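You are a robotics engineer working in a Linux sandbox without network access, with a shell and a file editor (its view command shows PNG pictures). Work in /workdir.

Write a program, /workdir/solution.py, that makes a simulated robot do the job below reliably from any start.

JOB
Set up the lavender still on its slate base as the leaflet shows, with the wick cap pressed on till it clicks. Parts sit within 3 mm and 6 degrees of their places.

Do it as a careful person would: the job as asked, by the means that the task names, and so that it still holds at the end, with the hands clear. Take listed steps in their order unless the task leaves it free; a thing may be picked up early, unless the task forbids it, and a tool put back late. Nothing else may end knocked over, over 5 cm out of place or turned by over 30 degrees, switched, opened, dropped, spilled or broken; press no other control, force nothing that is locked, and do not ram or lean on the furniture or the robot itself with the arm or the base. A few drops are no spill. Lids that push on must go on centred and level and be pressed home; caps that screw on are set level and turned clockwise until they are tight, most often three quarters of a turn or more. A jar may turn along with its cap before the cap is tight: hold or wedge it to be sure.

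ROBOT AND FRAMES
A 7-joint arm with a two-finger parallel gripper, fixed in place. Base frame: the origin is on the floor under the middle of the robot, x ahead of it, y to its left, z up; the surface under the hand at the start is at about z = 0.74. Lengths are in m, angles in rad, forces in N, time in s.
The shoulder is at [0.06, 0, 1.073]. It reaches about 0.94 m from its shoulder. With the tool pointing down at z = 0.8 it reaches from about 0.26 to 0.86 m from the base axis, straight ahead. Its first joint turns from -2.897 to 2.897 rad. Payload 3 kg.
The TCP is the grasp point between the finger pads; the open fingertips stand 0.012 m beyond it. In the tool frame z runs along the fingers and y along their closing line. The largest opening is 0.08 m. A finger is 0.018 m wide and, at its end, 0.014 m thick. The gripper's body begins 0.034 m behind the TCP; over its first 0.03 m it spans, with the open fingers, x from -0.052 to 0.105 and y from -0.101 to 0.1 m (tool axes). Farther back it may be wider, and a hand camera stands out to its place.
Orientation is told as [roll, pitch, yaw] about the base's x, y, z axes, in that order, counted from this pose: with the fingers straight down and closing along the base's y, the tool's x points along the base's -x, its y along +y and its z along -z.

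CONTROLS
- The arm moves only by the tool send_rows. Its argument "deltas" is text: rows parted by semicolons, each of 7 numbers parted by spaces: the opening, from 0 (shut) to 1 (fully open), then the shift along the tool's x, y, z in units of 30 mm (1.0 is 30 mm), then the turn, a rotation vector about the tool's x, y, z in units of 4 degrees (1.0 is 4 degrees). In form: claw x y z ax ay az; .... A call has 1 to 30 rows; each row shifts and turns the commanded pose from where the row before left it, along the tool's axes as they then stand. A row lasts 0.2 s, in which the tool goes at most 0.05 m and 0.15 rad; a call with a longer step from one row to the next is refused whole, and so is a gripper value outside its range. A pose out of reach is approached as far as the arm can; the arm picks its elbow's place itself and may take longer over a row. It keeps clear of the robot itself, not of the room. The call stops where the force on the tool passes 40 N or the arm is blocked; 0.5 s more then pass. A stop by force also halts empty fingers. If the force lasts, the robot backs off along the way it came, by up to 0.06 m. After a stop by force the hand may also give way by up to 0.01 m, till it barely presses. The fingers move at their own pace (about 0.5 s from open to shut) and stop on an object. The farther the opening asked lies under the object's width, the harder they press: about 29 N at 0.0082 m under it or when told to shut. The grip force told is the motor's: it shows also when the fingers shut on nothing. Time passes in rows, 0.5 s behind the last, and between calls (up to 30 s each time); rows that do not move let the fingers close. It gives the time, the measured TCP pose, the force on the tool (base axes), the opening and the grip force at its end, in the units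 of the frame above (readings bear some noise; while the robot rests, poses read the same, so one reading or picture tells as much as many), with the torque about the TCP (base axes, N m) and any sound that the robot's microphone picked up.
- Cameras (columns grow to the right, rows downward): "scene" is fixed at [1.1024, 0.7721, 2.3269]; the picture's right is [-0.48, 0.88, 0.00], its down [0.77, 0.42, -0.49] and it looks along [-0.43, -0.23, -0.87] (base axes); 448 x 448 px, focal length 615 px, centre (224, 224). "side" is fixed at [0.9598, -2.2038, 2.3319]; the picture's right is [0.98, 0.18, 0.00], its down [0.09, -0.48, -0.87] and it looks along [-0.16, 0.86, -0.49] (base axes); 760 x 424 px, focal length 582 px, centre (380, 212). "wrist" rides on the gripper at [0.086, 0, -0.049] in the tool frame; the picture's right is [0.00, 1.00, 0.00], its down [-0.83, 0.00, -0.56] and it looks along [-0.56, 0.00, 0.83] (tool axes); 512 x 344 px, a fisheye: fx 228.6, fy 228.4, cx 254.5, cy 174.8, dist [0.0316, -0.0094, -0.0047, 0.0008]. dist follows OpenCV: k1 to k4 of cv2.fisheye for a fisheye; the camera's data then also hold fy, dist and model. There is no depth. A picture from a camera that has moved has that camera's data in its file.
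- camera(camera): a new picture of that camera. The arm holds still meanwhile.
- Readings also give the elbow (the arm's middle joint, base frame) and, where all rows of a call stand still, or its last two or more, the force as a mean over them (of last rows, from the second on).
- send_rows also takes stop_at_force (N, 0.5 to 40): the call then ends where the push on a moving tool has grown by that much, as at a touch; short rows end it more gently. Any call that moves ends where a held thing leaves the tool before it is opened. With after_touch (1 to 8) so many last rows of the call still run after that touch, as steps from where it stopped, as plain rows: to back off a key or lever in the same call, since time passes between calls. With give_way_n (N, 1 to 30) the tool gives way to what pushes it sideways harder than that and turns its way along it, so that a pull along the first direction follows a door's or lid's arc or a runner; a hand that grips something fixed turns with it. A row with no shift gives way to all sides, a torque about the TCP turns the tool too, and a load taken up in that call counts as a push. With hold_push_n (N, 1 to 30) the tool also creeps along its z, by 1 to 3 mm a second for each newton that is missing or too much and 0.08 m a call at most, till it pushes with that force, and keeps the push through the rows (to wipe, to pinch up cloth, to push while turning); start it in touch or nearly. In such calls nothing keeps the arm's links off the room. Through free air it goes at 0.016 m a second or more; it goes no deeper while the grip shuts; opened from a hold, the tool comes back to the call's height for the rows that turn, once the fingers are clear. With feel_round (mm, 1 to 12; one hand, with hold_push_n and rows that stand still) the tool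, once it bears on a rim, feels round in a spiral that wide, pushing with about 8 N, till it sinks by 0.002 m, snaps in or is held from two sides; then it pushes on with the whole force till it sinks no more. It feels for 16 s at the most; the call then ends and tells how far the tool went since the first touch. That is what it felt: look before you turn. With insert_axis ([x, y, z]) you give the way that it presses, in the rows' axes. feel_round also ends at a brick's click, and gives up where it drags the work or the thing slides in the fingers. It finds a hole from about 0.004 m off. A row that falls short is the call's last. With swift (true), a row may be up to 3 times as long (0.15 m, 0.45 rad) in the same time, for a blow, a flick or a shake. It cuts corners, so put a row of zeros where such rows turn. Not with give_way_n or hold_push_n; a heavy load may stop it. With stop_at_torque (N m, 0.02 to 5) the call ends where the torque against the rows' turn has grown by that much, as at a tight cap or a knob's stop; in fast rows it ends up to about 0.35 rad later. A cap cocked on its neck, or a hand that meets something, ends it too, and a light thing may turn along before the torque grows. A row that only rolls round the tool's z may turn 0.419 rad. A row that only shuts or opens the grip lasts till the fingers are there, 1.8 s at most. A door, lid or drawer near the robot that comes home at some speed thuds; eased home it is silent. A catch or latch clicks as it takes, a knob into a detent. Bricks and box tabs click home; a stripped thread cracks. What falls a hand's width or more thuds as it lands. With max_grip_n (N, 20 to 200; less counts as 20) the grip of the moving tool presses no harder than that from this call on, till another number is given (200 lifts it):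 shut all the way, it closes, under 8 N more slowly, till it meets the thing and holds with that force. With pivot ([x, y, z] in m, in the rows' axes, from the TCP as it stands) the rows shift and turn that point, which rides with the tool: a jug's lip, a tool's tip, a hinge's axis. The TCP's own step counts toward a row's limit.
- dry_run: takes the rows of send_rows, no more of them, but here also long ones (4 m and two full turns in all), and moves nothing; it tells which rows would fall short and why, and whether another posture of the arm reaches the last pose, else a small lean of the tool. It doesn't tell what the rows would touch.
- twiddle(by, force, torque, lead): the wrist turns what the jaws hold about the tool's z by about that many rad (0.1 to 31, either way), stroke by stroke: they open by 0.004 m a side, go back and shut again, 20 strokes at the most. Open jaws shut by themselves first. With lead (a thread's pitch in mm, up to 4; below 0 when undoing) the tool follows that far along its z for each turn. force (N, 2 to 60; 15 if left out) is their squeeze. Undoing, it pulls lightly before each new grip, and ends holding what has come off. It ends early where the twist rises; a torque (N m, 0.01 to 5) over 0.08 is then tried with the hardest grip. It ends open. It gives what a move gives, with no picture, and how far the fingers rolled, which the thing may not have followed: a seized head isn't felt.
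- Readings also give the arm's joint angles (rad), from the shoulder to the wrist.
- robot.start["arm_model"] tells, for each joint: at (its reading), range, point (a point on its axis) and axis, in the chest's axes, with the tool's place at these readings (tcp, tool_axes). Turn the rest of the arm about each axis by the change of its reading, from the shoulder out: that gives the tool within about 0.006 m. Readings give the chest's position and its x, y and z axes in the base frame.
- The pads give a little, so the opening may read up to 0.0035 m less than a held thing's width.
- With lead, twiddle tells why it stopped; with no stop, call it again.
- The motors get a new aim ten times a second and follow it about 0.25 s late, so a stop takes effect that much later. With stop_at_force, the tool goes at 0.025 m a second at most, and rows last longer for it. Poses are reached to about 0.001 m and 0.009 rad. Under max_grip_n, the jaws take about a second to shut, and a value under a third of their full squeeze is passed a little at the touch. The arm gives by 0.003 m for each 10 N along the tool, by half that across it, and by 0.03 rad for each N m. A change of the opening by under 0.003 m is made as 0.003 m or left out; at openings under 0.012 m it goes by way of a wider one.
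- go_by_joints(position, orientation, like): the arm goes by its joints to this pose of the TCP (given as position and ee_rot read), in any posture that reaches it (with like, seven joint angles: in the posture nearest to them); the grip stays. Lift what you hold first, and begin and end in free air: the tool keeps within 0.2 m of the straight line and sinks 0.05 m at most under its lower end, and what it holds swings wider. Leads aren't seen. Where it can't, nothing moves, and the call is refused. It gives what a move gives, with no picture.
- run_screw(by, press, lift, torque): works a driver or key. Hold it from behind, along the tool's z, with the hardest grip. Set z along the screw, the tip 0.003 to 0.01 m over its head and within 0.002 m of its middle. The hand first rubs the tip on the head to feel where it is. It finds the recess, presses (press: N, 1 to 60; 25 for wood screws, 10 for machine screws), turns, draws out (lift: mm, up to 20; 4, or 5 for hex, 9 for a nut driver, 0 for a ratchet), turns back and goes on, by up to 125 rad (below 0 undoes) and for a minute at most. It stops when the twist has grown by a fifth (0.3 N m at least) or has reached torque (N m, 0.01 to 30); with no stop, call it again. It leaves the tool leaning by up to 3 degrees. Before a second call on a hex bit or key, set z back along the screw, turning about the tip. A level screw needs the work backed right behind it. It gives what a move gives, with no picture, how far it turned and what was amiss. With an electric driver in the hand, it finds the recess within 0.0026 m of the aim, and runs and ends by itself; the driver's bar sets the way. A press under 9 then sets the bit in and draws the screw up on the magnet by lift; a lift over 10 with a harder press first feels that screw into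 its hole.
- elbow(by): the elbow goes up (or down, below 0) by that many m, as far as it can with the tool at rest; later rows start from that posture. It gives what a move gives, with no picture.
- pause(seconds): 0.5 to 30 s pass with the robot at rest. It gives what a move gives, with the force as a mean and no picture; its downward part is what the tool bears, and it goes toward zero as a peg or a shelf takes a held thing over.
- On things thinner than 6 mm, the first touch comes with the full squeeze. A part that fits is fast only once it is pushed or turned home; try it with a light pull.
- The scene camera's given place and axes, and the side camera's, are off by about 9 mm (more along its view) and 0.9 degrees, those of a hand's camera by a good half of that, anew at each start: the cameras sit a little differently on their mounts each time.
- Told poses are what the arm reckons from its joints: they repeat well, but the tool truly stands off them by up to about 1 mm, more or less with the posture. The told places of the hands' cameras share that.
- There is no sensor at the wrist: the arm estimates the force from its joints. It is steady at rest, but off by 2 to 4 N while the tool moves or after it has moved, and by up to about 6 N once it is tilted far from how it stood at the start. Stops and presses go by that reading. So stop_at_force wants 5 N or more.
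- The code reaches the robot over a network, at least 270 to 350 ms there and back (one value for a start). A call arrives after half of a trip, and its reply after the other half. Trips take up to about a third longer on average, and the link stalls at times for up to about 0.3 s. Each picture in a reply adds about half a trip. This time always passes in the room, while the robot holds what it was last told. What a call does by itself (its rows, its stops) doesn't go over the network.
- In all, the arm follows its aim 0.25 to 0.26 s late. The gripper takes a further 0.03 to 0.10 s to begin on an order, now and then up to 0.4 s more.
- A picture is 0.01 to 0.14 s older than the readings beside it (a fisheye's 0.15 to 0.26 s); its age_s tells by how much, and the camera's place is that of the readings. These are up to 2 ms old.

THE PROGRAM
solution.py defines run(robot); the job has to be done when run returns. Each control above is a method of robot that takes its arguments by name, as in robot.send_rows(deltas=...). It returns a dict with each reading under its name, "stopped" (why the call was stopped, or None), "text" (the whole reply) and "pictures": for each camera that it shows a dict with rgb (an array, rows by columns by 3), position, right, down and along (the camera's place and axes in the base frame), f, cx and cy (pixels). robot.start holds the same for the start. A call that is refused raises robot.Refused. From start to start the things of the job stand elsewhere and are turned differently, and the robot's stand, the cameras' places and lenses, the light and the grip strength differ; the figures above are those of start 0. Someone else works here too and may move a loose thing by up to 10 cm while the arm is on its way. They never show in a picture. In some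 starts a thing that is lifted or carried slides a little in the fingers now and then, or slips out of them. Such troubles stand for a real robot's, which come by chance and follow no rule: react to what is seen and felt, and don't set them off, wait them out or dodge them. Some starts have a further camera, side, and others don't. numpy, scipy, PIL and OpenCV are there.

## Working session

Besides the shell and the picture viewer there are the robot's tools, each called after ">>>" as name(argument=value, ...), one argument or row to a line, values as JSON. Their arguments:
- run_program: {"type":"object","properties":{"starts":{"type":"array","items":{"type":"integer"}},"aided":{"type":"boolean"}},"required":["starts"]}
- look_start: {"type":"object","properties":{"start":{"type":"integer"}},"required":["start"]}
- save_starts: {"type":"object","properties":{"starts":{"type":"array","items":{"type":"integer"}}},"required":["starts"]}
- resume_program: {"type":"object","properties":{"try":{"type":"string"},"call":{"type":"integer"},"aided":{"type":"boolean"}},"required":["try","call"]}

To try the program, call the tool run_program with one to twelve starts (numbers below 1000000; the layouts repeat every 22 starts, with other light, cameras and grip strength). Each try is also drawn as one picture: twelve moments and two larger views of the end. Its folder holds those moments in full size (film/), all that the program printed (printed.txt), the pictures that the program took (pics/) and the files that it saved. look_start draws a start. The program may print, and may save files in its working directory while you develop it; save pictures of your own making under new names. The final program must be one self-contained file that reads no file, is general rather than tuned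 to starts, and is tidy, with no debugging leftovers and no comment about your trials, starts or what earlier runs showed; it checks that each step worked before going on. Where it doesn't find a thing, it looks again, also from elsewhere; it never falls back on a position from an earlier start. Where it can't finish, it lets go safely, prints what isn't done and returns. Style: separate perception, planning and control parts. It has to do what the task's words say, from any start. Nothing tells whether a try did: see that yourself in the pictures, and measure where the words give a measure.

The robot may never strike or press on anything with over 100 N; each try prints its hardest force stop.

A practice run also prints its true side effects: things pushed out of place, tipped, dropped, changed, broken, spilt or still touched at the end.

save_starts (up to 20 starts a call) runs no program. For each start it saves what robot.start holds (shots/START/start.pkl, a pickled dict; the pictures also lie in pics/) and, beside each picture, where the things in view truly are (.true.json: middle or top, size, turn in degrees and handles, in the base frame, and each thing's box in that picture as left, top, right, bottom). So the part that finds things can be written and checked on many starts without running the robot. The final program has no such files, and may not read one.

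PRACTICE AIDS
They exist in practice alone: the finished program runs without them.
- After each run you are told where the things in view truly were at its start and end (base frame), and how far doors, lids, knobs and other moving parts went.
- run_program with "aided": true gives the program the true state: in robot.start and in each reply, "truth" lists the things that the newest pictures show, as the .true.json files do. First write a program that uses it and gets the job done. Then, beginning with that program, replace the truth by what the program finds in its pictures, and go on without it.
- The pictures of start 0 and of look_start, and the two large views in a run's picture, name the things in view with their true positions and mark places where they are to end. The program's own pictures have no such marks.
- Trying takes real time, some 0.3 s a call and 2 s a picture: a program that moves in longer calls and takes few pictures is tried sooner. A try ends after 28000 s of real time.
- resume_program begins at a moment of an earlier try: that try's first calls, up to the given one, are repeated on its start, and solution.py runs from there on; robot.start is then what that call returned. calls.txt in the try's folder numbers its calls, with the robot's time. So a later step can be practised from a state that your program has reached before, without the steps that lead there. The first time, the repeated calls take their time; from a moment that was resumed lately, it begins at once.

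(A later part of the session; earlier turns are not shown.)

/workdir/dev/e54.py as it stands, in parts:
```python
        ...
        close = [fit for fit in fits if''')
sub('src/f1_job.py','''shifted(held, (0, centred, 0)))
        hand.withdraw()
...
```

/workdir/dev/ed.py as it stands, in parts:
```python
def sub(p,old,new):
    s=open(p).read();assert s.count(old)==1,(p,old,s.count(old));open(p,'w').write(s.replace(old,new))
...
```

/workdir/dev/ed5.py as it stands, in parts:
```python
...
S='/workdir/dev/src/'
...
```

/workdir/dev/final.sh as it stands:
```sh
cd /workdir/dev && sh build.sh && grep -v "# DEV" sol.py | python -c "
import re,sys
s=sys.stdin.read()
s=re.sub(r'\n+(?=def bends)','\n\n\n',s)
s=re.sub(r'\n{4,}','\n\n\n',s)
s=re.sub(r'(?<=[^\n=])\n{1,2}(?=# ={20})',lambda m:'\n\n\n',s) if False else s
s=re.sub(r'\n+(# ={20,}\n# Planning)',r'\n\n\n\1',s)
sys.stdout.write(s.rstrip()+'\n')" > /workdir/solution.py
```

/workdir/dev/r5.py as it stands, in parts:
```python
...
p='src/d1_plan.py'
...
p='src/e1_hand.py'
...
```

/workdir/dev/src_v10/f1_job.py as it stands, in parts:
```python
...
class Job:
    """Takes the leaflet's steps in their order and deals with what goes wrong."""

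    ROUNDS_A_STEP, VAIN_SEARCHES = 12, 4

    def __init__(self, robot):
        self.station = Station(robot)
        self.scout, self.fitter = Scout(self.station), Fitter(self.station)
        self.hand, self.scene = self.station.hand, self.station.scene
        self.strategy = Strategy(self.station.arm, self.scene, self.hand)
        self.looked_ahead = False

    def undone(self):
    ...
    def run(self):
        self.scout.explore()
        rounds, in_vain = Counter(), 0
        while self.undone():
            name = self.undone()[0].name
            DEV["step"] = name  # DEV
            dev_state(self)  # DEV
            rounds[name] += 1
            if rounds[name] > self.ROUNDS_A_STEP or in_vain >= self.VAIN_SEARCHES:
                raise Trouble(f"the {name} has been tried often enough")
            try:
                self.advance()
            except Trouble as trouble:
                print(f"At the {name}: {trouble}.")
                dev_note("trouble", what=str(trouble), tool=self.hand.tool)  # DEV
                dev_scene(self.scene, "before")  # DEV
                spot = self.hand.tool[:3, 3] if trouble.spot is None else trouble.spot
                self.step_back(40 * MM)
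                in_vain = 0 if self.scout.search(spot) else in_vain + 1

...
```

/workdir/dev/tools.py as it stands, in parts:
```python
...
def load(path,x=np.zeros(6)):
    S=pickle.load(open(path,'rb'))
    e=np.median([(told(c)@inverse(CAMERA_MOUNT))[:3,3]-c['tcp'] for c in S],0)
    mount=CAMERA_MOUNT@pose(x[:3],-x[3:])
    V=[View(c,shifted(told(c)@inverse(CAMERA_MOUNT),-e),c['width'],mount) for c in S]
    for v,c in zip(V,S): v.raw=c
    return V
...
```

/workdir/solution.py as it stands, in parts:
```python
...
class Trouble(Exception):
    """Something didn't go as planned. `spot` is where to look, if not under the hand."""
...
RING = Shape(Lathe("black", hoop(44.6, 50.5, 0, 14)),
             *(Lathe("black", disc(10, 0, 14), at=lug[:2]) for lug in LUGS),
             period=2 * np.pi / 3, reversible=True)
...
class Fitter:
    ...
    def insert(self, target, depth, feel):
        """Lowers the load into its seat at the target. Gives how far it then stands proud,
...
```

View /workdir/view/m.png

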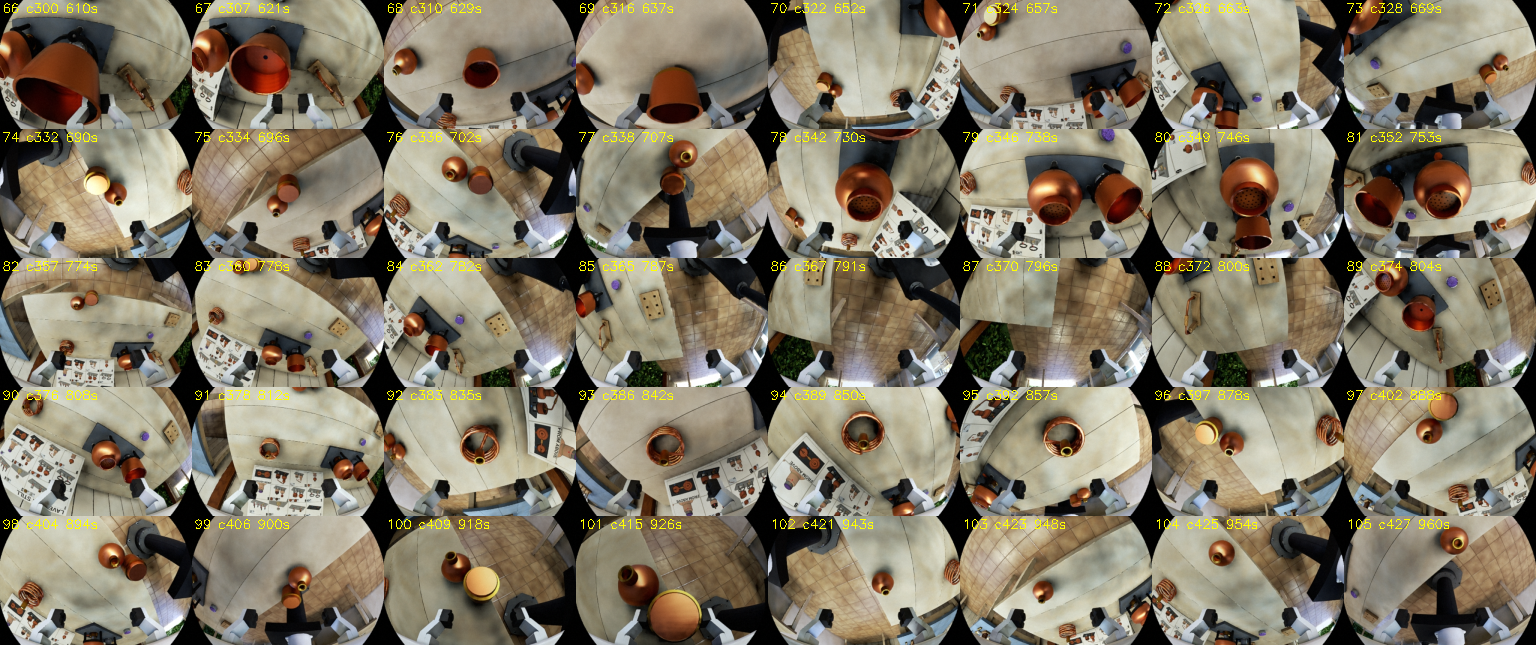

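```bash
cd /workdir/dev; python3 - <<'E'
from ed import *
sub('src/f1_job.py', """    ROUNDS_A_STEP, VAIN_SEARCHES = 12, 4
""", """    ROUNDS_A_STEP, VAIN_SEARCHES, SECONDS = 12, 4, 2700
""")
sub('src/f1_job.py', """                raise Trouble(f"the {name} has been tried often enough")
""", """                raise Trouble(f"the {name} has been tried often enough")
            if self.hand.reading["clock"] > self.SECONDS:
                raise Trouble("the job has taken too long")
""")
E
sh final.sh; cd ..; diff solution.py dev/final_v1.py; python3 - <<'E'
import pickle,glob
d=pickle.load(open(sorted(glob.glob('/workdir/shots/*/start.pkl'))[0],'rb'));print(d.keys(), d['clock'])
E
grep -n '"clock"\|clock' dev/src/g_dev.py | head; cp solution.py dev/final_v2.py
```

```text
2582c2582
<     ROUNDS_A_STEP, VAIN_SEARCHES, SECONDS = 12, 4, 2700
---
>     ROUNDS_A_STEP, VAIN_SEARCHES = 12, 4
2647,2648d2646
<             if self.hand.reading["clock"] > self.SECONDS:
<                 raise Trouble("the job has taken too long")
dict_keys(['stopped', 'text', 'clock', 'position', 'ee_rot', 'contact_force', 'wrist_torque', 'gripper_width', 'gripper_force', 'joint angles', 'elbow', 'chest position', 'chest axes', 'pictures', 'arm_model']) 0.0
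8:    if isinstance(v, str) and "\n" in v: return " | ".join(l for l in v.split("\n") if not l.startswith(("clock", "position", "ee_rot", "wrist_t", "gripper_", "joint", "elbow", "chest", "contact_f")))  # DEV
20:         f"   c{DEV['calls']} t{r['clock']} n{len(rows)} { {k: v for k, v in options.items() if k != 'insert_axis'} or ''} p{r['position']} F{r['contact_force']} w{r['gripper_width']} g{r['gripper_force']} {_fmt(r['text'])}")  # DEV
```

>>> run_program(
  starts=[72,73,74,75,76,77,78,79],
)

```text
start 72: the program ran to its end; ended at 898 s after 436 calls; force stops 0; side effects: none; picture: runs/033_start72/film.png
truly, at the start (base frame, m): slate base middle [0.469, 0.501, 0.751], turned -48.0 degrees; iron leg middle [0.141, 0.58, 0.785], turned -59.0 degrees; iron leg middle [0.161, 0.546, 0.785], turned -59.0 degrees; iron leg middle [0.182, 0.512, 0.785], turned -59.0 degrees; iron leg middle [0.178, 0.603, 0.785], turned -59.0 degrees; iron leg middle [0.199, 0.569, 0.785], turned -59.0 degrees; iron leg middle [0.22, 0.534, 0.785], turned -59.0 degrees; trivet ring middle [0.265, 0.671, 0.747], turned -47.0 degrees; trivet ring middle [0.039, 0.756, 0.747], turned 45.0 degrees; spirit burner middle [0.233, 0.45, 0.755], turned -125.0 degrees; small beaker middle [0.286, 0.489, 0.761], turned 162.0 degrees; copper boiler middle [0.642, 0.297, 0.777], turned 75.0 degrees; copper column middle [0.396, 0.378, 0.766], turned 114.0 degrees; lavender cartridge middle [0.412, 0.27, 0.753], turned -108.0 degrees; onion head middle [0.54, 0.19, 0.77], turned 132.0 degrees; cooling bucket middle [0.609, 0.096, 0.775], turned -161.0 degrees
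truly, at the end (base frame, m): slate base middle [0.469, 0.501, 0.751], turned -48.0 degrees; iron leg middle [0.527, 0.4, 0.783], turned -95.0 degrees; iron leg middle [0.456, 0.587, 0.783], turned -83.0 degrees; iron leg middle [0.553, 0.479, 0.783], turned -83.0 degrees; trivet ring middle [0.423, 0.557, 0.815], turned -48.0 degrees; trivet ring middle [0.52, 0.45, 0.815], turned -48.0 degrees; spirit burner middle [0.421, 0.555, 0.773], turned -149.0 degrees; small beaker middle [0.518, 0.445, 0.779], turned 138.0 degrees; copper boiler middle [0.421, 0.554, 0.851], turned 99.0 degrees; copper column middle [0.421, 0.554, 0.905], turned 127.0 degrees; lavender cartridge middle [0.421, 0.554, 0.906], turned -86.0 degrees; onion head middle [0.42, 0.554, 0.952], turned 172.0 degrees; cooling bucket middle [0.517, 0.447, 0.849], turned -125.0 degrees; cooling coil middle [0.518, 0.447, 0.869], turned -48.0 degrees; swan neck pipe middle [0.469, 0.501, 0.953], turned -48.0 degrees; wick cap middle [0.421, 0.555, 0.793], turned 49.0 degrees
The still is set up.

start 73: the program ran to its end; ended at 934 s after 459 calls; force stops 0; side effects: none; picture: runs/033_start73/film.png
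truly, at the start (base frame, m): slate base middle [0.432, 0.409, 0.751], turned -48.0 degrees; iron leg middle [0.105, 0.544, 0.785], turned -57.0 degrees; iron leg middle [0.127, 0.51, 0.785], turned -57.0 degrees; iron leg middle [0.148, 0.477, 0.785], turned -57.0 degrees; iron leg middle [0.142, 0.568, 0.785], turned -57.0 degrees; iron leg middle [0.164, 0.534, 0.785], turned -57.0 degrees; iron leg middle [0.185, 0.5, 0.785], turned -57.0 degrees; trivet ring middle [0.236, 0.631, 0.747], turned -52.0 degrees; trivet ring middle [0.106, 0.744, 0.747], turned -155.0 degrees; spirit burner middle [0.346, 0.334, 0.755], turned -51.0 degrees; small beaker middle [0.281, 0.313, 0.761], turned -147.0 degrees; copper boiler middle [0.632, 0.24, 0.777], turned -42.0 degrees; copper column middle [0.489, 0.172, 0.766], turned 72.0 degrees; lavender cartridge middle [0.417, 0.248, 0.753], turned -109.0 degrees; onion head middle [0.615, 0.45, 0.77], turned -54.0 degrees; cooling bucket middle [0.576, 0.103, 0.775], turned 38.0 degrees
truly, at the end (base frame, m): slate base middle [0.432, 0.409, 0.751], turned -48.0 degrees; iron leg middle [0.338, 0.477, 0.783], turned -93.0 degrees; iron leg middle [0.436, 0.37, 0.783], turned -93.0 degrees; iron leg middle [0.492, 0.308, 0.783], turned -105.0 degrees; iron leg middle [0.419, 0.494, 0.783], turned -80.0 degrees; iron leg middle [0.394, 0.415, 0.783], turned -69.0 degrees; iron leg middle [0.516, 0.388, 0.783], turned -82.0 degrees; trivet ring middle [0.386, 0.465, 0.815], turned -47.0 degrees; trivet ring middle [0.478, 0.357, 0.815], turned 73.0 degrees; spirit burner middle [0.384, 0.462, 0.773], turned -38.0 degrees; small beaker middle [0.481, 0.356, 0.779], turned -158.0 degrees; copper boiler middle [0.384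, 0.463, 0.851], turned -6.0 degrees; copper column middle [0.384, 0.462, 0.905], turned 107.0 degrees; lavender cartridge middle [0.384, 0.461, 0.906], turned -98.0 degrees; onion head middle [0.384, 0.462, 0.952], turned -42.0 degrees; cooling bucket middle [0.482, 0.356, 0.849], turned 64.0 degrees
At the bucket: a part isn't where it was.
The still is set up.

start 74: the program ran to its end; ended at 875 s after 429 calls; force stops 0; side effects: none; picture: runs/033_start74/film.png
truly, at the start (base frame, m): slate base middle [0.444, 0.536, 0.751], turned 68.0 degrees; iron leg middle [0.061, 0.489, 0.785], turned -42.0 degrees; iron leg middle [0.061, 0.549, 0.785], turned -42.0 degrees; iron leg middle [0.091, 0.522, 0.785], turned -42.0 degrees; trivet ring middle [0.164, 0.608, 0.747], turned -147.0 degrees; trivet ring middle [-0.017, 0.776, 0.747], turned 5.0 degrees; spirit burner middle [0.164, 0.423, 0.755], turned -115.0 degrees; small beaker middle [0.256, 0.346, 0.761], turned 138.0 degrees; copper boiler middle [0.564, 0.269, 0.777], turned 91.0 degrees; copper column middle [0.321, 0.22, 0.766], turned -55.0 degrees; lavender cartridge middle [0.333, 0.313, 0.753], turned -125.0 degrees; onion head middle [0.429, 0.181, 0.77], turned 130.0 degrees; cooling bucket middle [0.621, 0.009, 0.775], turned 106.0 degrees; cooling coil middle [0.688, 0.182, 0.783], turned -155.0 degrees; swan neck pipe middle [0.231, 0.759, 0.807], turned -71.0 degrees; wick cap middle [0.266, 0.42, 0.752], turned -148.0 degrees
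truly, at the end (base frame, m): slate base middle [0.444, 0.536, 0.751], turned 68.0 degrees; trivet ring middle [0.417, 0.465, 0.815], turned -172.0 degrees; copper boiler middle [0.418, 0.468, 0.851], turned 111.0 degrees; copper column middle [0.418, 0.467, 0.905], turned -35.0 degrees; onion head middle [0.418, 0.469, 0.952], turned 168.0 degrees; cooling bucket middle [0.473, 0.602, 0.849], turned 163.0 degrees; cooling coil middle [0.472, 0.604, 0.869], turned 68.0 degrees; swan neck pipe middle [0.445, 0.536, 0.953], turned 68.0 degrees
The still is set up.

start 75: the program ran to its end; ended at 1031 s after 488 calls; force stops 0; side effects: none; picture: runs/033_start75/film.png
truly, at the start (base frame, m): slate base middle [0.436, 0.577, 0.751], turned -43.0 degrees; iron leg middle [0.113, 0.629, 0.785], turned -52.0 degrees; iron leg middle [0.138, 0.597, 0.785], turned -52.0 degrees; iron leg middle [0.148, 0.656, 0.785], turned -52.0 degrees; iron leg middle [0.173, 0.624, 0.785], turned -52.0 degrees; trivet ring middle [0.496, 0.74, 0.747], turned 41.0 degrees; trivet ring middle [0.202, 0.761, 0.747], turned 151.0 degrees; spirit burner middle [0.227, 0.508, 0.755], turned -38.0 degrees; small beaker middle [0.255, 0.597, 0.761], turned -131.0 degrees; copper boiler middle [0.595, 0.39, 0.777], turned -51.0 degrees; copper column middle [0.361, 0.417, 0.766], turned 90.0 degrees; lavender cartridge middle [0.587, 0.6, 0.753], turned 43.0 degrees; onion head middle [0.452, 0.322, 0.77], turned -23.0 degrees; cooling bucket middle [0.745, 0.213, 0.775], turned 49.0 degrees; cooling coil middle [0.677, 0.496, 0.783], turned -133.0 degrees; swan neck pipe middle [0.361, 0.843, 0.807], turned -35.0 degrees
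truly, at the end (base frame, m): slate base middle [0.436, 0.577, 0.751], turned -43.0 degrees; iron leg middle [0.522, 0.562, 0.783], turned -84.0 degrees; iron leg middle [0.336, 0.639, 0.783], turned -60.0 degrees; trivet ring middle [0.491, 0.53, 0.815], turned -43.0 degrees; trivet ring middle [0.384, 0.624, 0.815], turned -164.0 degrees; spirit burner middle [0.382, 0.626, 0.773], turned -54.0 degrees; small beaker middle [0.487, 0.527, 0.779], turned -152.0 degrees; copper boiler middle [0.384, 0.627, 0.851], turned -22.0 degrees; copper column middle [0.384, 0.626, 0.905], turned 97.0 degrees; lavender cartridge middle [0.384, 0.627, 0.906], turned -25.0 degrees; onion head middle [0.383, 0.626, 0.952], turned -3.0 degrees; cooling bucket middle [0.489, 0.527, 0.849], turned 77.0 degrees; cooling coil middle [0.488, 0.525, 0.869], turned -43.0 degrees; swan neck pipe middle [0.435, 0.575, 0.953], turned -44.0 degrees
At the column: a part slipped out of the fingers.
The still is set up.

start 76: the program ran to its end; ended at 911 s after 435 calls; force stops 0; side effects: none; picture: runs/033_start76/film.png
truly, at the start (base frame, m): slate base middle [0.595, 0.53, 0.751], turned -122.0 degrees; iron leg middle [0.189, 0.542, 0.785], turned -47.0 degrees; iron leg middle [0.216, 0.513, 0.785], turned -47.0 degrees; iron leg middle [0.244, 0.484, 0.785], turned -47.0 degrees; iron leg middle [0.221, 0.572, 0.785], turned -47.0 degrees; iron leg middle [0.248, 0.543, 0.785], turned -47.0 degrees; iron leg middle [0.276, 0.514, 0.785], turned -47.0 degrees; trivet ring middle [0.316, 0.627, 0.747], turned -49.0 degrees; trivet ring middle [0.08, 0.657, 0.747], turned -159.0 degrees; spirit burner middle [0.367, 0.425, 0.755], turned -124.0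 degrees; small beaker middle [0.459, 0.329, 0.761], turned -153.0 degrees; copper boiler middle [0.708, 0.308, 0.777], turned -30.0 degrees; copper column middle [0.535, 0.238, 0.766], turned -106.0 degrees; lavender cartridge middle [0.416, 0.256, 0.753], turned 131.0 degrees; onion head middle [0.6, 0.165, 0.77], turned -145.0 degrees; cooling bucket middle [0.7, 0.069, 0.775], turned 45.0 degrees
truly, at the end (base frame, m): slate base middle [0.595, 0.53, 0.751], turned -122.0 degrees; iron leg middle [0.674, 0.566, 0.783], turned -26.0 degrees; iron leg middle [0.558, 0.516, 0.783], turned -74.0 degrees; iron leg middle [0.513, 0.447, 0.783], turned -73.0 degrees; iron leg middle [0.636, 0.64, 0.783], turned 0.0 degrees; iron leg middle [0.591, 0.569, 0.783], turned -83.0 degrees; iron leg middle [0.596, 0.443, 0.783], turned -84.0 degrees; trivet ring middle [0.559, 0.467, 0.815], turned -122.0 degrees; trivet ring middle [0.631, 0.59, 0.815], turned 118.0 degrees; spirit burner middle [0.634, 0.592, 0.773], turned -55.0 degrees; small beaker middle [0.556, 0.469, 0.779], turned -156.0 degrees; copper boiler middle [0.634, 0.591, 0.851], turned -8.0 degrees; copper column middle [0.634, 0.59, 0.905], turned 131.0 degrees; lavender cartridge middle [0.634, 0.592, 0.906], turned -14.0 degrees; onion head middle [0.635, 0.59, 0.952], turned 158.0 degrees; cooling bucket middle [0.557, 0.468, 0.849], turned 79.0 degrees
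The still is set up.

start 77: the program ran to its end; ended at 1019 s after 468 calls; force stops 0; side effects: none; picture: runs/033_start77/film.png
truly, at the start (base frame, m): slate base middle [0.498, 0.599, 0.751], turned 29.0 degrees; iron leg middle [0.114, 0.617, 0.785], turned -49.0 degrees; iron leg middle [0.14, 0.586, 0.785], turned -49.0 degrees; iron leg middle [0.167, 0.556, 0.785], turned -49.0 degrees; iron leg middle [0.147, 0.646, 0.785], turned -49.0 degrees; iron leg middle [0.173, 0.615, 0.785], turned -49.0 degrees; iron leg middle [0.2, 0.585, 0.785], turned -49.0 degrees; trivet ring middle [0.248, 0.687, 0.747], turned -40.0 degrees; trivet ring middle [0.089, 0.766, 0.747], turned 153.0 degrees; spirit burner middle [0.248, 0.438, 0.755], turned -120.0 degrees; small beaker middle [0.623, 0.474, 0.761], turned -2.0 degrees; copper boiler middle [0.553, 0.293, 0.777], turned -58.0 degrees; copper column middle [0.342, 0.416, 0.766], turned -70.0 degrees; lavender cartridge middle [0.428, 0.327, 0.753], turned 8.0 degrees; onion head middle [0.498, 0.185, 0.77], turned 55.0 degrees; cooling bucket middle [0.622, 0.085, 0.775], turned -170.0 degrees
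truly, at the end (base frame, m): slate base middle [0.498, 0.599, 0.751], turned 29.0 degrees; iron leg middle [0.41, 0.522, 0.783], turned -80.0 degrees; iron leg middle [0.484, 0.563, 0.783], turned -78.0 degrees; iron leg middle [0.411, 0.606, 0.783], turned -68.0 degrees; iron leg middle [0.537, 0.593, 0.783], turned -71.0 degrees; iron leg middle [0.61, 0.634, 0.783], turned -19.0 degrees; iron leg middle [0.538, 0.676, 0.783], turned -103.0 degrees; trivet ring middle [0.56, 0.638, 0.815], turned 30.0 degrees; trivet ring middle [0.433, 0.561, 0.815], turned 149.0 degrees; spirit burner middle [0.434, 0.563, 0.773], turned -114.0 degrees; small beaker middle [0.561, 0.634, 0.779], turned 15.0 degrees; copper boiler middle [0.435, 0.564, 0.851], turned -29.0 degrees; copper column middle [0.435, 0.564, 0.905], turned -65.0 degrees; lavender cartridge middle [0.435, 0.564, 0.906], turned 25.0 degrees; onion head middle [0.435, 0.564, 0.952], turned 84.0 degrees; cooling bucket middle [0.561, 0.635, 0.849], turned -92.0 degrees
At the boiler: a part slipped out of the fingers.
The still is set up.

start 78: the program ran to its end; ended at 975 s after 456 calls; force stops 0; side effects: none; picture: runs/033_start78/film.png
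truly, at the start (base frame, m): slate base middle [0.41, 0.577, 0.751], turned 69.0 degrees; iron leg middle [0.013, 0.601, 0.785], turned -31.0 degrees; iron leg middle [0.047, 0.581, 0.785], turned -31.0 degrees; iron leg middle [0.082, 0.56, 0.785], turned -31.0 degrees; iron leg middle [0.035, 0.639, 0.785], turned -31.0 degrees; iron leg middle [0.07, 0.619, 0.785], turned -31.0 degrees; iron leg middle [0.104, 0.598, 0.785], turned -31.0 degrees; trivet ring middle [0.178, 0.67, 0.747], turned -41.0 degrees; trivet ring middle [0.01, 0.821, 0.747], turned 91.0 degrees; spirit burner middle [0.224, 0.474, 0.755], turned -40.0 degrees; small beaker middle [0.14, 0.449, 0.761], turned -138.0 degrees; copper boiler middle [0.566, 0.332, 0.777], turned -131.0 degrees; copper column middle [0.329, 0.306, 0.766], turned -29.0 degrees; lavender cartridge middle [0.266, 0.39, 0.753], turned -166.0 degrees; onion head middle [0.408, 0.255, 0.77], turned -156.0 degrees; cooling bucket middle [0.568, 0.139, 0.775], turned -152.0 degrees
truly, at the end (base frame, m): slate base middle [0.41, 0.577, 0.751], turned 69.0 degrees; iron leg middle [0.421, 0.539, 0.783], turned -70.0 degrees; iron leg middle [0.391, 0.461, 0.783], turned -68.0 degrees; iron leg middle [0.474, 0.674, 0.783], turned -58.0 degrees; iron leg middle [0.392, 0.661, 0.783], turned -58.0 degrees; iron leg middle [0.339, 0.526, 0.783], turned -52.0 degrees; iron leg middle [0.444, 0.596, 0.783], turned -10.0 degrees; trivet ring middle [0.387, 0.511, 0.815], turned -51.0 degrees; trivet ring middle [0.433, 0.646, 0.815], turned 69.0 degrees; spirit burner middle [0.383, 0.509, 0.773], turned -42.0 degrees; small beaker middle [0.436, 0.644, 0.779], turned -176.0 degrees; copper boiler middle [0.385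, 0.509, 0.851], turned -110.0 degrees; copper column middle [0.384, 0.509, 0.905], turned -20.0 degrees; lavender cartridge middle [0.383, 0.509, 0.906], turned -171.0 degrees; onion head middle [0.384, 0.509, 0.952], turned -135.0 degrees; cooling bucket middle [0.436, 0.645, 0.849], turned -95.0 degrees
At the coil: a part slipped out of the fingers.
The still is set up.

start 79: the program ran to its end; ended at 887 s after 444 calls; force stops 0; side effects: none; picture: runs/033_start79/film.png
truly, at the start (base frame, m): slate base middle [0.516, 0.375, 0.751], turned -45.0 degrees; iron leg middle [0.16, 0.461, 0.785], turned -46.0 degrees; iron leg middle [0.188, 0.432, 0.785], turned -46.0 degrees; iron leg middle [0.215, 0.403, 0.785], turned -46.0 degrees; iron leg middle [0.192, 0.492, 0.785], turned -46.0 degrees; iron leg middle [0.219, 0.463, 0.785], turned -46.0 degrees; iron leg middle [0.247, 0.434, 0.785], turned -46.0 degrees; trivet ring middle [0.331, 0.535, 0.747], turned -56.0 degrees; trivet ring middle [0.162, 0.679, 0.747], turned 153.0 degrees; spirit burner middle [0.385, 0.315, 0.755], turned -19.0 degrees; small beaker middle [0.685, 0.445, 0.761], turned -35.0 degrees; copper boiler middle [0.641, 0.184, 0.777], turned -49.0 degrees; copper column middle [0.54, 0.138, 0.766], turned -41.0 degrees; lavender cartridge middle [0.758, 0.238, 0.753], turned 131.0 degrees; onion head middle [0.616, 0.051, 0.77], turned -35.0 degrees; cooling bucket middle [0.801, -0.087, 0.775], turned -43.0 degrees
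truly, at the end (base frame, m): slate base middle [0.516, 0.375, 0.751], turned -45.0 degrees; iron leg middle [0.58, 0.277, 0.783], turned -91.0 degrees; iron leg middle [0.477, 0.38, 0.783], turned -67.0 degrees; trivet ring middle [0.468, 0.429, 0.815], turned -45.0 degrees; trivet ring middle [0.564, 0.325, 0.815], turned 76.0 degrees; spirit burner middle [0.465, 0.427, 0.773], turned -6.0 degrees; small beaker middle [0.567, 0.324, 0.779], turned -31.0 degrees; copper boiler middle [0.465, 0.426, 0.851], turned -22.0 degrees; copper column middle [0.464, 0.426, 0.905], turned -15.0 degrees; lavender cartridge middle [0.465, 0.427, 0.906], turned 158.0 degrees; onion head middle [0.465, 0.426, 0.952], turned 4.0 degrees; cooling bucket middle [0.568, 0.323, 0.849], turned -4.0 degrees; cooling coil middle [0.568, 0.322, 0.869], turned -45.0 degrees; swan neck pipe middle [0.516, 0.373, 0.953], turned -45.0 degrees; wick cap middle [0.465, 0.427, 0.793], turned 124.0 degrees
At the burner: a part isn't where it was.
The still is set up.
```

```bash
cd /workdir; cat > dev/chk33.py <<'E'
import sys,numpy as np
sys.path.insert(0,'/workdir')
import solution as S
print('ring box middle (mm)', np.round((S.RING.points.min(0)+S.RING.points.max(0))/2*1000,1), 'holes', np.round(np.array(S.HOLES)[:,:2],1).tolist())
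ringmid=(S.RING.points.min(0)+S.RING.points.max(0))[:2]/2
D={
72:((.469,.501,-48),dict(leg=[(.527,.4),(.456,.587),(.553,.479)],ring=[(.423,.557,-48),(.52,.45,-48)],F=[(.421,.555),(.421,.554),(.421,.554),(.421,.554),(.42,.554),(.421,.555)],D=[(.518,.445),(.517,.447),(.518,.447)],P=[(.469,.501)])),
73:((.432,.409,-48),dict(leg=[(.338,.477),(.436,.37),(.492,.308),(.419,.494),(.394,.415),(.516,.388)],ring=[(.386,.465,-47),(.478,.357,73)],F=[(.384,.462),(.384,.463),(.384,.462),(.384,.461),(.384,.462)],D=[(.481,.356),(.482,.356)],P=[])),
74:((.444,.536,68),dict(leg=[],ring=[(.417,.465,-172)],F=[(.418,.468),(.418,.467),(.418,.469)],D=[(.473,.602),(.472,.604)],P=[(.445,.536)])),
75:((.436,.577,-43),dict(leg=[(.522,.562),(.336,.639)],ring=[(.491,.53,-43),(.384,.624,-164)],F=[(.382,.626),(.384,.627),(.384,.626),(.384,.627),(.383,.626)],D=[(.487,.527),(.489,.527),(.488,.525)],P=[(.435,.575)])),
76:((.595,.53,-122),dict(leg=[(.674,.566),(.558,.516),(.513,.447),(.636,.64),(.591,.569),(.596,.443)],ring=[(.559,.467,-122),(.631,.59,118)],F=[(.634,.592),(.634,.591),(.634,.59),(.634,.592),(.635,.59)],D=[(.556,.469),(.557,.468)],P=[])),
77:((.498,.599,29),dict(leg=[(.41,.522),(.484,.563),(.411,.606),(.537,.593),(.61,.634),(.538,.676)],ring=[(.56,.638,30),(.433,.561,149)],F=[(.434,.563),(.435,.564),(.435,.564),(.435,.564),(.435,.564)],D=[(.561,.634),(.561,.635)],P=[])),
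78:((.41,.577,69),dict(leg=[(.421,.539),(.391,.461),(.474,.674),(.392,.661),(.339,.526),(.444,.596)],ring=[(.387,.511,-51),(.433,.646,69)],F=[(.383,.509),(.385,.509),(.384,.509),(.383,.509),(.384,.509)],D=[(.436,.644),(.436,.645)],P=[])),
79:((.516,.375,-45),dict(leg=[(.58,.277),(.477,.38)],ring=[(.468,.429,-45),(.564,.325,76)],F=[(.465,.427),(.465,.426),(.464,.426),(.465,.427),(.465,.426),(.465,.427)],D=[(.567,.324),(.568,.323),(.568,.322)],P=[(.516,.373)])),
}
def R(a):a=np.radians(a);return np.array([[np.cos(a),-np.sin(a)],[np.sin(a),np.cos(a)]])
for s,((x,y,a),d) in D.items():
    to=lambda p:(np.array(p[:2])-(x,y))@R(a)*1000
    H=np.array(S.HOLES)[:,:2];F=np.array([-72.5,0]);out={}
    out['leg']=[np.linalg.norm(H-to(p),axis=1).min() for p in d['leg']]
    out['ring']=[min(np.linalg.norm(to(np.array(p[:2])-R(p[2])@ringmid)-c) for c in (F,-F)) for p in d['ring']]
    out['F']=[np.linalg.norm(to(p)-F) for p in d['F']];out['D']=[np.linalg.norm(to(p)+F) for p in d['D']];out['P']=[np.linalg.norm(to(p)) for p in d['P']]
    print(s,{k:round(float(max(v)),1) for k,v in out.items() if v})
E
python3 dev/chk33.py; rm -rf __pycache__
python3 - <<'E'
import cv2,numpy as np
runs=['032_start70','032_start71']+[f'033_start{s}' for s in range(72,80)]
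for k in range(2):
    rows=[]
    for r in runs[5*k:5*k+5]:
        im=cv2.imread(f'/workdir/runs/{r}/film.png')[600:]
        cv2.putText(im,r,(4,16),0,0.6,(255,255,255),2);rows.append(im)
    cv2.imwrite(f'/workdir/view/ends{k}.png',np.vstack(rows))
E
ls runs/033_start72/film; ls runs/033_start72/pics | tail -8
```

```text
ring box middle (mm) [0.  3.7 7. ] holes [[-72.5, 48.0], [-114.1, -24.0], [-30.9, -24.0], [72.5, 48.0], [30.9, -24.0], [114.1, -24.0]]
72 {'leg': 0.5, 'ring': 0.5, 'F': 1.0, 'D': 2.2, 'P': 0.0}
73 {'leg': 1.5, 'ring': 1.3, 'F': 1.9, 'D': 1.7}
74 {'ring': 0.3, 'F': 2.1, 'D': 2.2, 'P': 1.0}
75 {'leg': 1.8, 'ring': 1.2, 'F': 1.2, 'D': 2.8, 'P': 2.2}
76 {'leg': 1.6, 'ring': 0.9, 'F': 2.2, 'D': 0.8}
77 {'leg': 1.4, 'ring': 0.7, 'F': 1.0, 'D': 0.9}
78 {'leg': 1.4, 'ring': 0.6, 'F': 1.1, 'D': 0.7}
79 {'leg': 0.5, 'ring': 0.6, 'F': 0.8, 'D': 1.9, 'P': 2.0}
00_0s.png
01_22s.png
02_68s.png
03_92s.png
04_160s.png
05_206s.png
06_286s.png
07_353s.png
08_493s.png
09_611s.png
10_823s.png
11_898s.png
477_wrist.json
477_wrist.png
479_wrist.json
479_wrist.png
481_wrist.json
481_wrist.png
485_wrist.json
485_wrist.png
```

```bash
cd /workdir; python3 - <<'E'
import cv2,glob,numpy as np
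runs=['032_start70','032_start71']+[f'033_start{s}' for s in range(72,80)]
for k in range(2):
    rows=[]
    for r in runs[5*k:5*k+5]:
        fs=sorted(glob.glob(f'/workdir/runs/{r}/pics/*_wrist.png'),key=lambda f:int(f.split('/')[-1].split('_')[0]))[-4:]
        im=np.hstack([cv2.imread(f)[:300,60:452] for f in fs])
        cv2.putText(im,r,(4,16),0,0.6,(0,255,255),2);rows.append(im)
    cv2.imwrite(f'/workdir/view/last{k}.png',np.vstack(rows))
E
```

```text
(no output)
```

View /workdir/view/last0.png

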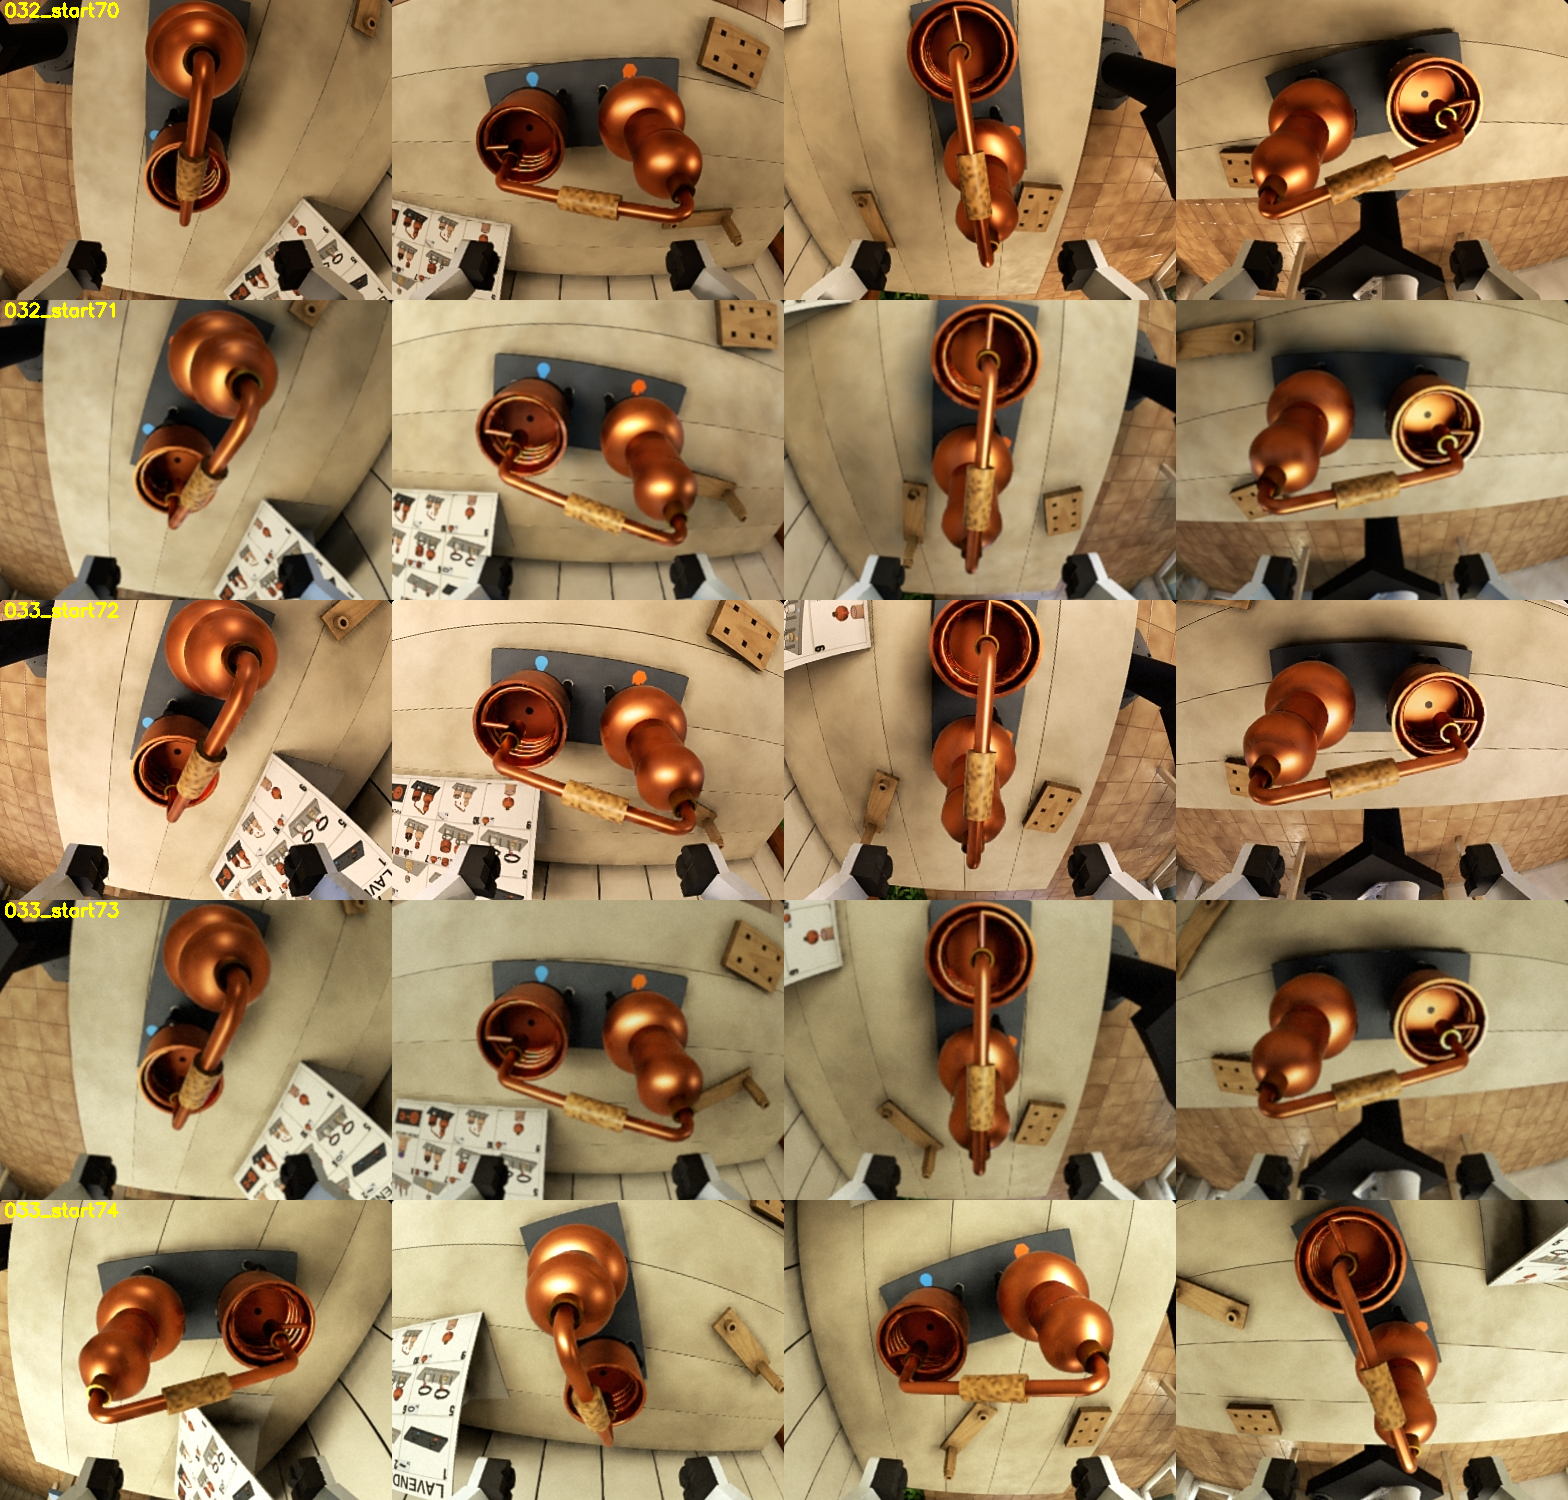

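View /workdir/view/last1.png

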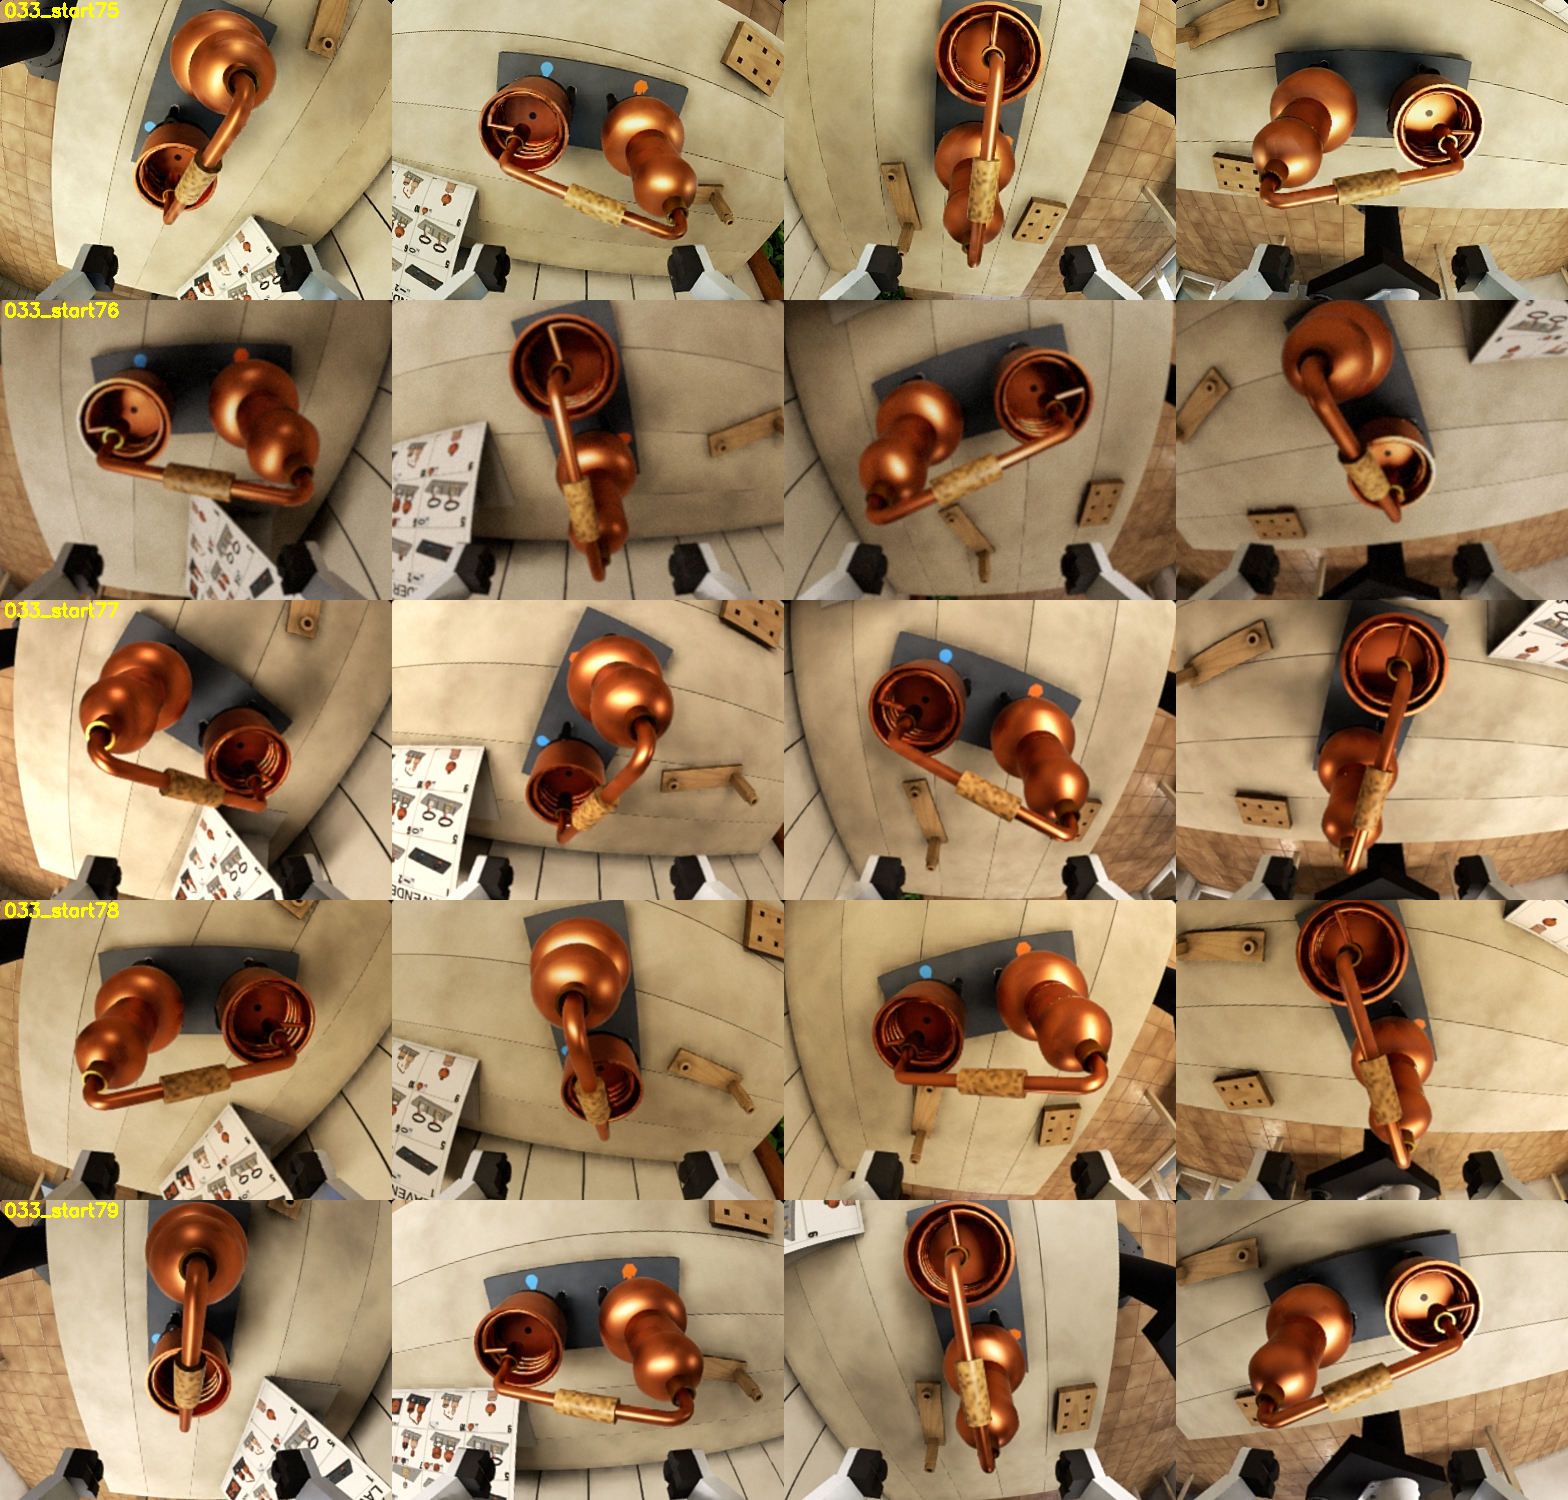

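>>> run_program(
  starts=[80,81],
)

```text
start 80: the program ran to its end; ended at 840 s after 420 calls; force stops 0; side effects: none; picture: runs/034_start80/film.png
truly, at the start (base frame, m): slate base middle [0.437, 0.458, 0.751], turned -49.0 degrees; iron leg middle [0.084, 0.571, 0.785], turned -47.0 degrees; iron leg middle [0.111, 0.541, 0.785], turned -47.0 degrees; iron leg middle [0.138, 0.512, 0.785], turned -47.0 degrees; iron leg middle [0.116, 0.6, 0.785], turned -47.0 degrees; iron leg middle [0.143, 0.571, 0.785], turned -47.0 degrees; iron leg middle [0.17, 0.542, 0.785], turned -47.0 degrees; trivet ring middle [0.25, 0.6, 0.747], turned -49.0 degrees; trivet ring middle [0.044, 0.811, 0.747], turned 104.0 degrees; spirit burner middle [0.268, 0.308, 0.755], turned 96.0 degrees; small beaker middle [0.33, 0.387, 0.761], turned -30.0 degrees; copper boiler middle [0.626, 0.298, 0.777], turned 61.0 degrees; copper column middle [0.465, 0.242, 0.766], turned -101.0 degrees; lavender cartridge middle [0.362, 0.296, 0.753], turned -71.0 degrees; onion head middle [0.537, 0.134, 0.77], turned -35.0 degrees; cooling bucket middle [0.678, 0.005, 0.775], turned -46.0 degrees
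truly, at the end (base frame, m): slate base middle [0.437, 0.458, 0.751], turned -49.0 degrees; iron leg middle [0.398, 0.465, 0.783], turned -83.0 degrees; iron leg middle [0.44, 0.419, 0.783], turned -60.0 degrees; iron leg middle [0.495, 0.356, 0.783], turned -84.0 degrees; iron leg middle [0.344, 0.528, 0.783], turned -84.0 degrees; iron leg middle [0.425, 0.544, 0.783], turned -70.0 degrees; iron leg middle [0.521, 0.435, 0.783], turned -71.0 degrees; trivet ring middle [0.392, 0.514, 0.815], turned -49.0 degrees; trivet ring middle [0.482, 0.405, 0.815], turned 72.0 degrees; spirit burner middle [0.389, 0.513, 0.773], turned 96.0 degrees; small beaker middle [0.485, 0.404, 0.779], turned -43.0 degrees; copper boiler middle [0.39, 0.513, 0.851], turned 84.0 degrees; copper column middle [0.39, 0.513, 0.905], turned -78.0 degrees; lavender cartridge middle [0.387, 0.513, 0.906], turned -55.0 degrees; onion head middle [0.389, 0.512, 0.952], turned 12.0 degrees; cooling bucket middle [0.486, 0.403, 0.849], turned 2.0 degrees
The still is set up.

start 81: the program ran to its end; ended at 1030 s after 479 calls; force stops 0; side effects: none; picture: runs/034_start81/film.png
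truly, at the start (base frame, m): slate base middle [0.521, 0.59, 0.751], turned -118.0 degrees; iron leg middle [0.081, 0.559, 0.785], turned -61.0 degrees; iron leg middle [0.101, 0.524, 0.785], turned -61.0 degrees; iron leg middle [0.121, 0.489, 0.785], turned -61.0 degrees; iron leg middle [0.12, 0.581, 0.785], turned -61.0 degrees; iron leg middle [0.139, 0.546, 0.785], turned -61.0 degrees; iron leg middle [0.159, 0.511, 0.785], turned -61.0 degrees; trivet ring middle [0.245, 0.62, 0.747], turned -30.0 degrees; trivet ring middle [0.043, 0.737, 0.747], turned 88.0 degrees; spirit burner middle [0.337, 0.269, 0.755], turned 131.0 degrees; small beaker middle [0.353, 0.342, 0.761], turned 122.0 degrees; copper boiler middle [0.59, 0.251, 0.777], turned -45.0 degrees; copper column middle [0.693, 0.137, 0.766], turned 98.0 degrees; lavender cartridge middle [0.507, 0.342, 0.753], turned -79.0 degrees; onion head middle [0.428, 0.227, 0.77], turned -73.0 degrees; cooling bucket middle [0.557, 0.083, 0.775], turned 36.0 degrees
truly, at the end (base frame, m): slate base middle [0.521, 0.59, 0.751], turned -118.0 degrees; iron leg middle [0.553, 0.702, 0.783], turned 2.0 degrees; iron leg middle [0.485, 0.574, 0.783], turned -93.0 degrees; iron leg middle [0.446, 0.5, 0.783], turned -95.0 degrees; iron leg middle [0.514, 0.628, 0.783], turned -106.0 degrees; iron leg middle [0.529, 0.504, 0.783], turned -95.0 degrees; iron leg middle [0.597, 0.632, 0.783], turned -154.0 degrees; trivet ring middle [0.487, 0.53, 0.815], turned 2.0 degrees; trivet ring middle [0.554, 0.658, 0.815], turned 2.0 degrees; spirit burner middle [0.555, 0.655, 0.773], turned 25.0 degrees; small beaker middle [0.487, 0.525, 0.779], turned 124.0 degrees; copper boiler middle [0.554, 0.654,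 0.851], turned 41.0 degrees; copper column middle [0.554, 0.654, 0.905], turned -176.0 degrees; lavender cartridge middle [0.554, 0.654, 0.906], turned -161.0 degrees; onion head middle [0.554, 0.653, 0.952], turned 157.0 degrees; cooling bucket middle [0.488, 0.526, 0.849], turned 72.0 degrees
At the flame ring: a part slipped out of the fingers.
The still is set up.
```

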